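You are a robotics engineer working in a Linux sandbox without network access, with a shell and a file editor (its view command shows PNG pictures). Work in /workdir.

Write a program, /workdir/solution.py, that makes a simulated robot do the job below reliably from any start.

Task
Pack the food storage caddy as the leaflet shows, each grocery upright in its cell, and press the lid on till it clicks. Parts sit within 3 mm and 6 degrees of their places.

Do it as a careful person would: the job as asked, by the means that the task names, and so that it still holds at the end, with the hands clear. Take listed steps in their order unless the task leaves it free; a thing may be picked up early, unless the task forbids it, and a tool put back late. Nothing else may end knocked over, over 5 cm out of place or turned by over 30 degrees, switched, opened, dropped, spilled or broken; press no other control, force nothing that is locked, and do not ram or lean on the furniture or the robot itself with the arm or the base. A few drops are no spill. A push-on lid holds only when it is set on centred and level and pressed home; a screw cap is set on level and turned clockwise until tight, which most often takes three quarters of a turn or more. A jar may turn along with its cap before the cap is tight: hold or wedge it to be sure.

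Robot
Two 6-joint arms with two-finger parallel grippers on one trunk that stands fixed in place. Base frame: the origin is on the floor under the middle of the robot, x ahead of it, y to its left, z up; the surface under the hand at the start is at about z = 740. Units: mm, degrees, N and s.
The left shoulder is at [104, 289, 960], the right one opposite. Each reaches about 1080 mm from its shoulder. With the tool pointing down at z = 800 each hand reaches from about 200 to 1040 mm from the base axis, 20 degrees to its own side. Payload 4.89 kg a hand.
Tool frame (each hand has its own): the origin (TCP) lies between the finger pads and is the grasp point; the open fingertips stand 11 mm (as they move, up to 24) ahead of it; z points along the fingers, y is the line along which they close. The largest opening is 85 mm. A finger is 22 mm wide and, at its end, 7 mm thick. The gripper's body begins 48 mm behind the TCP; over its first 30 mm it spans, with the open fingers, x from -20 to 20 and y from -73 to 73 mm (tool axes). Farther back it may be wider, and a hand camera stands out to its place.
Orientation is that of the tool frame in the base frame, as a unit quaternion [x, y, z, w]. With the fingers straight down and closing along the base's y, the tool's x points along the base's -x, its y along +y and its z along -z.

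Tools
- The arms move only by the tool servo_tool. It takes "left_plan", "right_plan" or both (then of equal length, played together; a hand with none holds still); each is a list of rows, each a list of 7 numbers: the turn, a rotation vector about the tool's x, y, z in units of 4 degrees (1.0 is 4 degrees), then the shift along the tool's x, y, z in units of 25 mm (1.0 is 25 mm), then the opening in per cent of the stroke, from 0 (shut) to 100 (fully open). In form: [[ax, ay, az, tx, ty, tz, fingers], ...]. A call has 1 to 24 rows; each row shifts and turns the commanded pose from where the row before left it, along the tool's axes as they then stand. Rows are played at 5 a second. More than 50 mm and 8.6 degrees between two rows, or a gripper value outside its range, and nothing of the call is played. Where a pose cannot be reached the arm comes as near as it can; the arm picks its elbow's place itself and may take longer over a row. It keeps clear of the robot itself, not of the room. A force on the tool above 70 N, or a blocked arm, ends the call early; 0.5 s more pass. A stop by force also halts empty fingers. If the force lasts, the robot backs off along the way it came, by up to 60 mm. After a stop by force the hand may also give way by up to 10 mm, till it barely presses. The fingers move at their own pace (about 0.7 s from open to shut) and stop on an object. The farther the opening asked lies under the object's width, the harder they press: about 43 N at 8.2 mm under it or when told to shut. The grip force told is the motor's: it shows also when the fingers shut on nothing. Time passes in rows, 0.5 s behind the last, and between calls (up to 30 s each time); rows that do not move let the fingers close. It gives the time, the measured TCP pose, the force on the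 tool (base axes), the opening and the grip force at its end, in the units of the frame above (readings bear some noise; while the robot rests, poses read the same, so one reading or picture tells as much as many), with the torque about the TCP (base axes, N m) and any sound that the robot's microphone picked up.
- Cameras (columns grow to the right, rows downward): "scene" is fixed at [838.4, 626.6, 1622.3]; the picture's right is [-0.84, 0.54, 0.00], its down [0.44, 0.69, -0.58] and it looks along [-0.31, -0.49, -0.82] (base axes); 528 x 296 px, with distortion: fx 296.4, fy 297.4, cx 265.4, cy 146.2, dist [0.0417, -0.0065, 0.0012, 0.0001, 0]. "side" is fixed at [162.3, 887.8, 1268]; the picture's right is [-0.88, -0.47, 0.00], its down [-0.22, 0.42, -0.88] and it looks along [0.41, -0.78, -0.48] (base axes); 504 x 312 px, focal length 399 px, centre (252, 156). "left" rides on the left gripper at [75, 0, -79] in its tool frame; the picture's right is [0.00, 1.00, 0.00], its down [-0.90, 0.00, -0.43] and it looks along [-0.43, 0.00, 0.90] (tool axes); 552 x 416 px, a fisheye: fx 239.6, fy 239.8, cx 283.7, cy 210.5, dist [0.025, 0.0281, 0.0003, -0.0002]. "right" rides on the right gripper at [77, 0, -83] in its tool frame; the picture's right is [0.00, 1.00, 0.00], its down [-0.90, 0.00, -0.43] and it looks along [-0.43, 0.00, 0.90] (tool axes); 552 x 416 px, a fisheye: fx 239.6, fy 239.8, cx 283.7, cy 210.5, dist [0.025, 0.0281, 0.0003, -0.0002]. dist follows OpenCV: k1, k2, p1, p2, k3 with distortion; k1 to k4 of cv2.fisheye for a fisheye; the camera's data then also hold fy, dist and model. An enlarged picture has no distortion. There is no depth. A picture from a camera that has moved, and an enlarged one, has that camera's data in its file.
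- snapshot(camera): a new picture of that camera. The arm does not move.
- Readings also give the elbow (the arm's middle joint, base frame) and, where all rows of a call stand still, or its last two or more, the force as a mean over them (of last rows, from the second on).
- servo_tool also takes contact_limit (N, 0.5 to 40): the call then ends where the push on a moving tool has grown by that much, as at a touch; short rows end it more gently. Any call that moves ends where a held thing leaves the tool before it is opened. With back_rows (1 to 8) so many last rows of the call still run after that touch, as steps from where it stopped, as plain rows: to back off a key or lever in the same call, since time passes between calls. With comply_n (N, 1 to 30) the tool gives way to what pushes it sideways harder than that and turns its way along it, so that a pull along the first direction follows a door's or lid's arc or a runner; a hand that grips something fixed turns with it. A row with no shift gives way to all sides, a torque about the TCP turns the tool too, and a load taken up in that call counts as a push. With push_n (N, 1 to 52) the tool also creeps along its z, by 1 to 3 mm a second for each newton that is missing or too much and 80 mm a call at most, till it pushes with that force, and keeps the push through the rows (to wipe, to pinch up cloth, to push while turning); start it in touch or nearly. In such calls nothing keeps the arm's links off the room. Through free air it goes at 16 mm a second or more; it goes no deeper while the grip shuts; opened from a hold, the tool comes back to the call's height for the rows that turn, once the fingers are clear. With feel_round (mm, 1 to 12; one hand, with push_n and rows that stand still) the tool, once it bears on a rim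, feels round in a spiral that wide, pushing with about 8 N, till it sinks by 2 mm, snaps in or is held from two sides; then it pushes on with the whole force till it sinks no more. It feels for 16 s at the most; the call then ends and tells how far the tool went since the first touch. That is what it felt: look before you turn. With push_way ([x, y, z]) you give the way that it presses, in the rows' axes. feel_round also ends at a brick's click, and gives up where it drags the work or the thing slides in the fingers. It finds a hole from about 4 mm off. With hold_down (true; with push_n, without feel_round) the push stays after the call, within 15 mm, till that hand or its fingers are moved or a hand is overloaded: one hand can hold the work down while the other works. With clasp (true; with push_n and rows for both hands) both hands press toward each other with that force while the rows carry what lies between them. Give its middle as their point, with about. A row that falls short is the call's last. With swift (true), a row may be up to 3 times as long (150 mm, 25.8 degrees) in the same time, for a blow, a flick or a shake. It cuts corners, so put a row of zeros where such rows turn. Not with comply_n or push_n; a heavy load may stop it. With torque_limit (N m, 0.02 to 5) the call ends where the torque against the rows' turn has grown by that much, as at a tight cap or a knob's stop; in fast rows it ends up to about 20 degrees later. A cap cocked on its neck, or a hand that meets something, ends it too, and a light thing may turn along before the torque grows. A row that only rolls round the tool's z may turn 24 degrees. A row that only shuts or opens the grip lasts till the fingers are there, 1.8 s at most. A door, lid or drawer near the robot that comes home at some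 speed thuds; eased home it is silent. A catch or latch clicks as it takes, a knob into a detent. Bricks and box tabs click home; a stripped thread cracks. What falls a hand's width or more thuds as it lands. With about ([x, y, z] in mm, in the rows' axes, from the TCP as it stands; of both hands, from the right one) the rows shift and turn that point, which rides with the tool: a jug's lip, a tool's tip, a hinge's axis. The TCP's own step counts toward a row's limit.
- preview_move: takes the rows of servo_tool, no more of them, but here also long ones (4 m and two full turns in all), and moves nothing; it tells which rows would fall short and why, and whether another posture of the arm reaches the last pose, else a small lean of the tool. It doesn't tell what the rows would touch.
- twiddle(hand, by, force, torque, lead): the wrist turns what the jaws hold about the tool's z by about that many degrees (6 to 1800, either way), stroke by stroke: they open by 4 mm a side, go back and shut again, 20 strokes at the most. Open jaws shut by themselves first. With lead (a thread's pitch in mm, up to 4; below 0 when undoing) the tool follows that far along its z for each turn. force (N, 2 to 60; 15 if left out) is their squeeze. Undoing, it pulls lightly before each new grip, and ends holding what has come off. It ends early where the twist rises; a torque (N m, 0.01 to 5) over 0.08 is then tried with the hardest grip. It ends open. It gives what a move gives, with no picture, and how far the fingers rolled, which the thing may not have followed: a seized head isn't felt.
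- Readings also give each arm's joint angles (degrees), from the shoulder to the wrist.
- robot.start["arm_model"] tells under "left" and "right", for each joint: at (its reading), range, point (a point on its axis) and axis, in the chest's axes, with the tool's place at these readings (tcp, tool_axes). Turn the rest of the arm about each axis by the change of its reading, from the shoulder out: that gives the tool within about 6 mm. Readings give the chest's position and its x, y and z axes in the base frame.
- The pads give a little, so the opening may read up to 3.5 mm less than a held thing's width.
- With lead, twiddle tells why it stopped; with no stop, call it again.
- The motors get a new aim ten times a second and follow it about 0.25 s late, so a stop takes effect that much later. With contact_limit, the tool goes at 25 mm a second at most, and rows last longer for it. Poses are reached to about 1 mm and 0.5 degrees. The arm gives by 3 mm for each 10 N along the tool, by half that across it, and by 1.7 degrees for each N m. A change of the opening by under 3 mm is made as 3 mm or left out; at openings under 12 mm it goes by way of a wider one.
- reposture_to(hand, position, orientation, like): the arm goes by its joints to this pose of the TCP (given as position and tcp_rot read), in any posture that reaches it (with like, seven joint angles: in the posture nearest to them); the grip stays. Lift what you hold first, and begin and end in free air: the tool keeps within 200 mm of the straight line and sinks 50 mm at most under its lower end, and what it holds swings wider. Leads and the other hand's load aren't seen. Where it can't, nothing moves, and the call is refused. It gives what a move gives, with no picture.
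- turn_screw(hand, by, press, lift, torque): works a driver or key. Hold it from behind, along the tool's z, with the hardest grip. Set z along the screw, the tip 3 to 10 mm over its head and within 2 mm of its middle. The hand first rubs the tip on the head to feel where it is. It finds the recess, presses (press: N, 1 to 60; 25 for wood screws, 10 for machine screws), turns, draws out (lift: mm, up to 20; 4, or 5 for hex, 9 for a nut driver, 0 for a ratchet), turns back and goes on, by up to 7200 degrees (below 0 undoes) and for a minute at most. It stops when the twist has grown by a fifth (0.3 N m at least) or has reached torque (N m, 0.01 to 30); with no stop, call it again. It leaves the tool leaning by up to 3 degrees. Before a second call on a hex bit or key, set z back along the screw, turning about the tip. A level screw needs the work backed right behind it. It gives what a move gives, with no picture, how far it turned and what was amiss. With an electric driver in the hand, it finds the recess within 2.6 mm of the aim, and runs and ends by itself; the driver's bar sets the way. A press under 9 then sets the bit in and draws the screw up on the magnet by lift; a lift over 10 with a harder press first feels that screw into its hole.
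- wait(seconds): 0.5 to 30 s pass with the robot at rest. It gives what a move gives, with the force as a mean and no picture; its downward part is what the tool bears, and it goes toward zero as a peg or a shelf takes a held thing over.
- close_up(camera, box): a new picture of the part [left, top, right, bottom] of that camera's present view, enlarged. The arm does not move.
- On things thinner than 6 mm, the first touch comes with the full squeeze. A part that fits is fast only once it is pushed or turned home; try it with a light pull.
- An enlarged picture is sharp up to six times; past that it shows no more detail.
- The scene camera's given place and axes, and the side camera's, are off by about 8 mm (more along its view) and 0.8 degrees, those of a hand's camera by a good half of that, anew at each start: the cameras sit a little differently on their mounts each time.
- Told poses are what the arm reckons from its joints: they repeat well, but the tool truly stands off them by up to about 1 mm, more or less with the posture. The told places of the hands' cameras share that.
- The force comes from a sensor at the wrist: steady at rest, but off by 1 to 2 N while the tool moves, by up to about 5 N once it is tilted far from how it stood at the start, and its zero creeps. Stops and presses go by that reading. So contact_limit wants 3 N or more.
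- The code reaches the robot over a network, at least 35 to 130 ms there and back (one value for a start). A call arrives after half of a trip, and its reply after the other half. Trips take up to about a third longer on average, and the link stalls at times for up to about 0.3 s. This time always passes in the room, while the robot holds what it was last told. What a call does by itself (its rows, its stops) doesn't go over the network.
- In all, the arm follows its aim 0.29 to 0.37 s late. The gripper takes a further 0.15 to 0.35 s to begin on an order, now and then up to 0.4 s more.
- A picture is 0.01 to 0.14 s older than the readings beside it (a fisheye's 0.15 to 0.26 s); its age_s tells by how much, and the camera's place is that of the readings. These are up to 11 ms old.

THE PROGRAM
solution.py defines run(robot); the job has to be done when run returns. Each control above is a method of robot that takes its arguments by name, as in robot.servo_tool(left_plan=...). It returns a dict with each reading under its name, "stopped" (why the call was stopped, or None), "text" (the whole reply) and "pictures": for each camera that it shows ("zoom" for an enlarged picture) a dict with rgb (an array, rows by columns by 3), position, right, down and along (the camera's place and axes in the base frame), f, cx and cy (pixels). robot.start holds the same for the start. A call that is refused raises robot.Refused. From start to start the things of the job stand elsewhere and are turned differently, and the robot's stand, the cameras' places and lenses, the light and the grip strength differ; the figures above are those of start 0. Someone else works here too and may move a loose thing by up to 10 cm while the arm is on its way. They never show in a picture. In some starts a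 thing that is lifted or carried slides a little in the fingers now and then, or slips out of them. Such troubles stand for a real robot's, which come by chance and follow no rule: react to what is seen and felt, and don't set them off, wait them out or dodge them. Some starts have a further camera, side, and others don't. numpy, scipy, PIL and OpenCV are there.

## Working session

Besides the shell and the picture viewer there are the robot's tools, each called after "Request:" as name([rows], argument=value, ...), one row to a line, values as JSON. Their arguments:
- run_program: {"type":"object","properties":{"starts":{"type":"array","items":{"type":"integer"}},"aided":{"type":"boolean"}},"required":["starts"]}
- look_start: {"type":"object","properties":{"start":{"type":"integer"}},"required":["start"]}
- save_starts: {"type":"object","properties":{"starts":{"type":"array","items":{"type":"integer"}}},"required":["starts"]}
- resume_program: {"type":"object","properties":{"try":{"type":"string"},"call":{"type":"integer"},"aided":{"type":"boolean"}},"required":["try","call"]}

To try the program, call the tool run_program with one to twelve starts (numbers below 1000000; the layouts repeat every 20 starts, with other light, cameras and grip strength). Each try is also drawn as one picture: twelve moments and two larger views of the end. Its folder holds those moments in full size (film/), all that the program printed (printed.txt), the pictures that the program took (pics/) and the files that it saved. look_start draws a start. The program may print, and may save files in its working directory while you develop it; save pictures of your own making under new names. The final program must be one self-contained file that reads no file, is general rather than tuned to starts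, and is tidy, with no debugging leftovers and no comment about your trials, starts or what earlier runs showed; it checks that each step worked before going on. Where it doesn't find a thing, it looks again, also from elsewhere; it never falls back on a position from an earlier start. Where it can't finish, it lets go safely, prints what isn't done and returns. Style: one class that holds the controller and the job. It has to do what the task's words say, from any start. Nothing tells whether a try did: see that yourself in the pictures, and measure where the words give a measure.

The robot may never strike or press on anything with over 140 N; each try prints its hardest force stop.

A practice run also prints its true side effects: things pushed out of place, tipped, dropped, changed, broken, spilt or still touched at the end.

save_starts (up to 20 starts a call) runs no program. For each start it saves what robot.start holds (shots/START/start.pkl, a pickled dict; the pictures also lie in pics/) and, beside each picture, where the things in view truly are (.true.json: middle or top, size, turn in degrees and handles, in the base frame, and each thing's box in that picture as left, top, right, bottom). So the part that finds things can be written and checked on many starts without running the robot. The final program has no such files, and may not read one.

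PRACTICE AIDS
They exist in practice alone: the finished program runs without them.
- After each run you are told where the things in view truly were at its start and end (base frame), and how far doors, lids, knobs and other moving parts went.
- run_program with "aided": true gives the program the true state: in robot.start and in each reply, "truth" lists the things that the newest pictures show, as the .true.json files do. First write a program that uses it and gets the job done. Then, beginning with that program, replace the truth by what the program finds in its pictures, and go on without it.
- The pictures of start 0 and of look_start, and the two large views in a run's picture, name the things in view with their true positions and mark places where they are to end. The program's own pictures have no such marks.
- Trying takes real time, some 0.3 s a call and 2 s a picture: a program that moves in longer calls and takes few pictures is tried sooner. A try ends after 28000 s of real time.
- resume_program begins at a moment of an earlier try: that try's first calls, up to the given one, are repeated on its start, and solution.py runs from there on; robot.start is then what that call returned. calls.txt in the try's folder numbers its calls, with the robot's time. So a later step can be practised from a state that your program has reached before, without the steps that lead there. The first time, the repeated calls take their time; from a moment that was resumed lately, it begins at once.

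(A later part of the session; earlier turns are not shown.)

```bash
cd /workdir; ls; ls runs; cat dev/base.py; cat dev/mont.py
```

```text
dev
pics
runs
shots
solution.py
start0
v
002_start0
003_start0
003_start4
003_start6
004_start0
005_start0
006_start1
006_start10
006_start11
006_start14
006_start15
006_start17
006_start2
006_start3
006_start6
006_start7
import numpy as np, cv2, math, pickle
from types import SimpleNamespace as NS
from scipy.spatial.transform import Rotation as Rot
from scipy.optimize import least_squares
np.set_printoptions(suppress=True,linewidth=200,precision=2)
def down(yaw=0., pitch=0.):
    return (Rot.from_euler('z',yaw,degrees=True)*Rot.from_quat([0,1,0,0])*Rot.from_euler('y',-pitch,degrees=True)).as_matrix()
def rv(R): return Rot.from_matrix(R).as_rotvec(degrees=True)
def rm(v): return Rot.from_rotvec(v,degrees=True).as_matrix()
def bend(k,t): return t*(1+k[0]*t**2+k[1]*t**4+k[2]*t**6+k[3]*t**8)
def pix(v,c):
    if v.dist is None: s=1/np.maximum(c[...,2],1e-3)
    else:
        r=np.hypot(c[...,0],c[...,1])+1e-9; s=bend(v.dist,np.arctan2(r,c[...,2]))/r
    return c[...,:2]*s[...,None]*v.f+v.c
def proj(v,X): return pix(v,(np.asarray(X,float)-v.p)@v.R)
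def camray(v,uv):
    xy=(np.asarray(uv,float)-v.c)/v.f; r=np.linalg.norm(xy,axis=-1,keepdims=True)+1e-9
    if v.dist is None: t=np.arctan(r)
    else:
        g=np.linspace(0,1.6,2000); t=np.interp(r,bend(v.dist,g),g)
    return np.concatenate([xy/r*np.sin(t),np.cos(t)],-1)
def on(v,uv,z):
    d=camray(v,uv)@v.R.T; return v.p+d*((z-v.p[2])/d[...,2])[...,None]
def mkview(pic,tcp=None,hand=None):
    v=NS(rgb=pic['rgb'],f=np.array([pic['f'],pic.get('fy',pic['f'])]),c=np.array([pic['cx'],pic['cy']])-0.5,dist=np.array(pic['dist'][:4]) if pic.get('model')=='fisheye' else None,hand=hand)
    v.R0=Rot.from_matrix(np.array([pic['right'],pic['down'],pic['along']]).T).as_matrix(); v.p0=np.array(pic['position'],float)
    v.tcp=None if tcp is None else np.array(tcp,float); v.R=v.R0; v.p=v.p0
    return v
def mount(v,m):
    v.R=v.R0@rm(m[3:]); v.p=v.tcp+v.R0@m[:3]; return v
def calib(views,m0):
    sift=cv2.SIFT_create(2000,contrastThreshold=0.015,enable_precise_upscale=True)
    F=[]
    for v in views:
        kp,de=sift.detectAndCompute(cv2.cvtColor(v.rgb,cv2.COLOR_RGB2GRAY),None)
        keep=[i for i,k in enumerate(kp) if k.size<12]
        de=de[keep]; de=np.sqrt(de/de.sum(1,keepdims=True))
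        F.append((camray(v,np.array([kp[i].pt for i in keep])),de))
    M=[]
    for i in range(len(views)):
        for j in range(i):
            if np.linalg.norm(views[i].p0-views[j].p0)<20: continue
            for a,b in cv2.BFMatcher().knnMatch(F[i][1],F[j][1],k=2):
                if a.distance<0.75*b.distance: M.append((F[i][0][a.queryIdx],F[j][0][a.trainIdx],i,j))
    A,Bq,I,J=[np.array(x) for x in zip(*M)]
    R0=np.array([v.R0 for v in views]);P0=np.array([v.tcp for v in views])
    def res(d,full=False):
        R=R0@rm(d[3:6]); P=P0+R0@d[:3]
        a=np.einsum('nij,nj->ni',R[I],A); b=np.einsum('nij,nj->ni',R[J],Bq); t=P[J]-P[I]
        n=np.cross(a,b); e=(t*n).sum(1)/np.sqrt((np.cross(t,a)**2).sum(1)+(np.cross(t,b)**2).sum(1))
        if full:
            s=(np.cross(t,b)*n).sum(1)/((n*n).sum(1)+1e-12); return e*400,P[I]+a*s[:,None],s
        return e*400
    d=m0.copy()
    e,X,s=res(d,True); k=(abs(e)<20)&(X[:,2]>700)&(X[:,2]<1000)&(s>150)&(s<700)
    A,Bq,I,J=A[k],Bq[k],I[k],J[k]
    for sc in(4,1,0.4):
        r=least_squares(res,d,loss='cauchy',f_scale=sc); d=r.x
    e=res(d); k=abs(e)<1.5
    return d,(len(e),int(k.sum()),round(float(np.median(abs(e[k]))),3),np.sqrt(np.diag(np.linalg.inv(r.jac.T@r.jac)))*0.3)
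class B:
    def __init__(s,robot):
        s.r=robot; s.last=robot.start; s.H=('left','right')
        s.aim={h:s.pose(h) for h in s.H}
        s.g={h:100. for h in s.H}
        s.fish={h:mkview(robot.start['pictures'][h],s.pose(h)[0],h) for h in s.H}
        s.m={h:np.r_[v.R0.T@(v.p0-v.tcp),0,0,0] for h,v in s.fish.items()}
        s.Rm={h:s.pose(h)[1].T@v.R0 for h,v in s.fish.items()}
        s.views=[]; s.f=open('log.txt','w')
    def log(s,*a): print(*a,file=s.f,flush=True)
    def pose(s,h): return np.array(s.last[h+'_position'],float),Rot.from_quat(s.last[h+'_tcp_rot']).as_matrix()
    def go(s,h,p,R=None,g=None,step=45,rest=1,**kw):
        p0,R0=s.aim[h]
        p=np.array(p,float); R=R0 if R is None else R
        g=s.g[h] if g is None else g
        w=rv(R0.T@R)
        n=max(1,int(math.ceil(max(np.linalg.norm(p-p0)/step,np.linalg.norm(w)/8))))
        rows=[[float(x) for x in [*(w/n/4),*((R0@rm(w*i/n)).T@(p-p0)/n/25),g]] for i in range(n)]+[[0,0,0,0,0,0,g]]*rest
        for i in range(0,len(rows),24):
            s.last=s.r.servo_tool(**{h+'_plan':rows[i:i+24]},**kw)
            if s.last['stopped']: break
        s.g[h]=g
        s.aim[h]=s.pose(h) if s.last['stopped'] else (p,R)
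        q,Q=s.pose(h)
        s.log(h,'->',p,'err',q-p,rv(R.T@Q),'F',s.last[h+'_ft_force'],'T',s.last[h+'_ft_torque'],'w',s.last[h+'_gripper_width'],s.last[h+'_grasp_force'],s.last['stopped'],'t',s.last['clock'],s.last.get('sound',''))
        return s.last
    def cam_pose(s,h):
        p,R=s.pose(h); Rc=R@s.Rm[h]; return p+Rc@s.m[h][:3],Rc@rm(s.m[h][3:])
    def snap(s,h,pts=None,tag=None,box=None):
        if pts is None and box is None: pic=s.r.snapshot(camera=h)['pictures'][h]
        else:
            if box is None:
                p,R=s.cam_pose(h); c=(np.array(pts,float)-p)@R; xy=c[:,:2]/c[:,2:]
                mid=(xy.max(0)+xy.min(0))/2; half=max((xy.max(0)-xy.min(0)).max()/2,0.19)
                want=np.r_[mid-half,mid+half]; F=s.fish[h]
                def miss(b):
                    r=camray(F,[[b[0],b[1]],[b[2],b[1]],[b[0],b[3]],[b[2],b[3]]]); q=r[:,:2]/r[:,2:]
                    return np.r_[q.min(0),q.max(0)]-want
                box=least_squares(miss,pix(F,np.c_[want.reshape(2,2),[1,1]]).ravel()).x
                box=np.clip(np.round(box),0,[552,416,552,416])
            pic=s.r.close_up(camera=h,box=[int(b) for b in box])['pictures']['zoom']
        v=mount(mkview(pic,s.pose(h)[0],h),s.m[h]); v.tag=tag; v.tool=s.pose(h); s.views.append(v); return v
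    def view(s,h,target,dist,yaw,pitch,off=10):
        R=down(yaw,pitch); Rc=R@s.Rm[h]
        al=Rc@rm([off,0,0])@[0,0,1]
        s.go(h,np.array(target)-al*dist-Rc@s.m[h][:3],R,rest=2)
    def calibrate(s,h,c):
        vs=[]
        for yaw,pitch,d in[(0,0,330),(-70,0,330),(-35,-15,280),(0,-25,330),(35,-15,280),(70,0,330),(0,20,330),(0,0,420)]:
            s.view(h,c,d,yaw,pitch); vs.append(s.snap(h,tag='cal'))
        m,info=calib(vs,s.m[h]); s.log('calib',h,m-s.m[h],info); s.m[h]=m
        for v in s.views:
            if v.hand==h: mount(v,m)
    def save(s,name='views'): pickle.dump([vars(v) for v in s.views],open(name+'.pkl','wb'))
def load(path): return [NS(**d) for d in pickle.load(open(path,'rb'))]
def ball(c,r): return [np.array(c)+r*np.array(d) for d in([1,0,0],[-1,0,0],[0,1,0],[0,-1,0],[0,0,1],[0,0,-1])]
import cv2,sys,numpy as np
def mont(ims,cols=3,out=None,size=None):
    H=max(i.shape[0] for i in ims); W=max(i.shape[1] for i in ims)
    ims=[cv2.copyMakeBorder(i,0,H-i.shape[0],0,W-i.shape[1],cv2.BORDER_CONSTANT) for i in ims]
    while len(ims)%cols: ims.append(np.zeros_like(ims[0]))
    m=np.vstack([np.hstack(ims[i:i+cols]) for i in range(0,len(ims),cols)])
    if size: m=cv2.resize(m,None,fx=size,fy=size,interpolation=cv2.INTER_AREA if size<1 else cv2.INTER_CUBIC)
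    if out: cv2.imwrite(out,m)
    return m
if __name__=='__main__':
    out,cols=sys.argv[1],int(sys.argv[2])
    mont([cv2.imread(f) for f in sys.argv[3:]],cols,out)
def plane(v,proj,o,ex,ey,xr,yr,ppm,grid=10,gamma=1.0):
    o,ex,ey=[np.array(a,float) for a in(o,ex,ey)]
    X,Y=np.meshgrid(xr[0]+np.arange(int((xr[1]-xr[0])*ppm))/ppm,yr[1]-np.arange(int((yr[1]-yr[0])*ppm))/ppm)
    uv=proj(v,o+X[...,None]*ex+Y[...,None]*ey).astype(np.float32)
    im=cv2.remap(np.ascontiguousarray(v.rgb[...,::-1]),uv[...,0],uv[...,1],cv2.INTER_CUBIC)
    im=(255*(im/255.)**gamma).astype(np.uint8)
    if grid:
        for x in range(int(np.ceil(xr[0]/grid))*grid,int(xr[1]),grid):
            c=int(round((x-xr[0])*ppm)); im[::5,c]=(0,0,255); cv2.putText(im,str(x),(c+1,10),0,0.35,(0,255,255),1)
        for y in range(int(np.ceil(yr[0]/grid))*grid+grid*(yr[0]%grid==0),int(yr[1])+1,grid):
            c=min(int(round((yr[1]-y)*ppm)),im.shape[0]-1); im[c,::5]=(0,0,255); cv2.putText(im,str(y),(1,c-1),0,0.35,(0,255,255),1)
    return im
```

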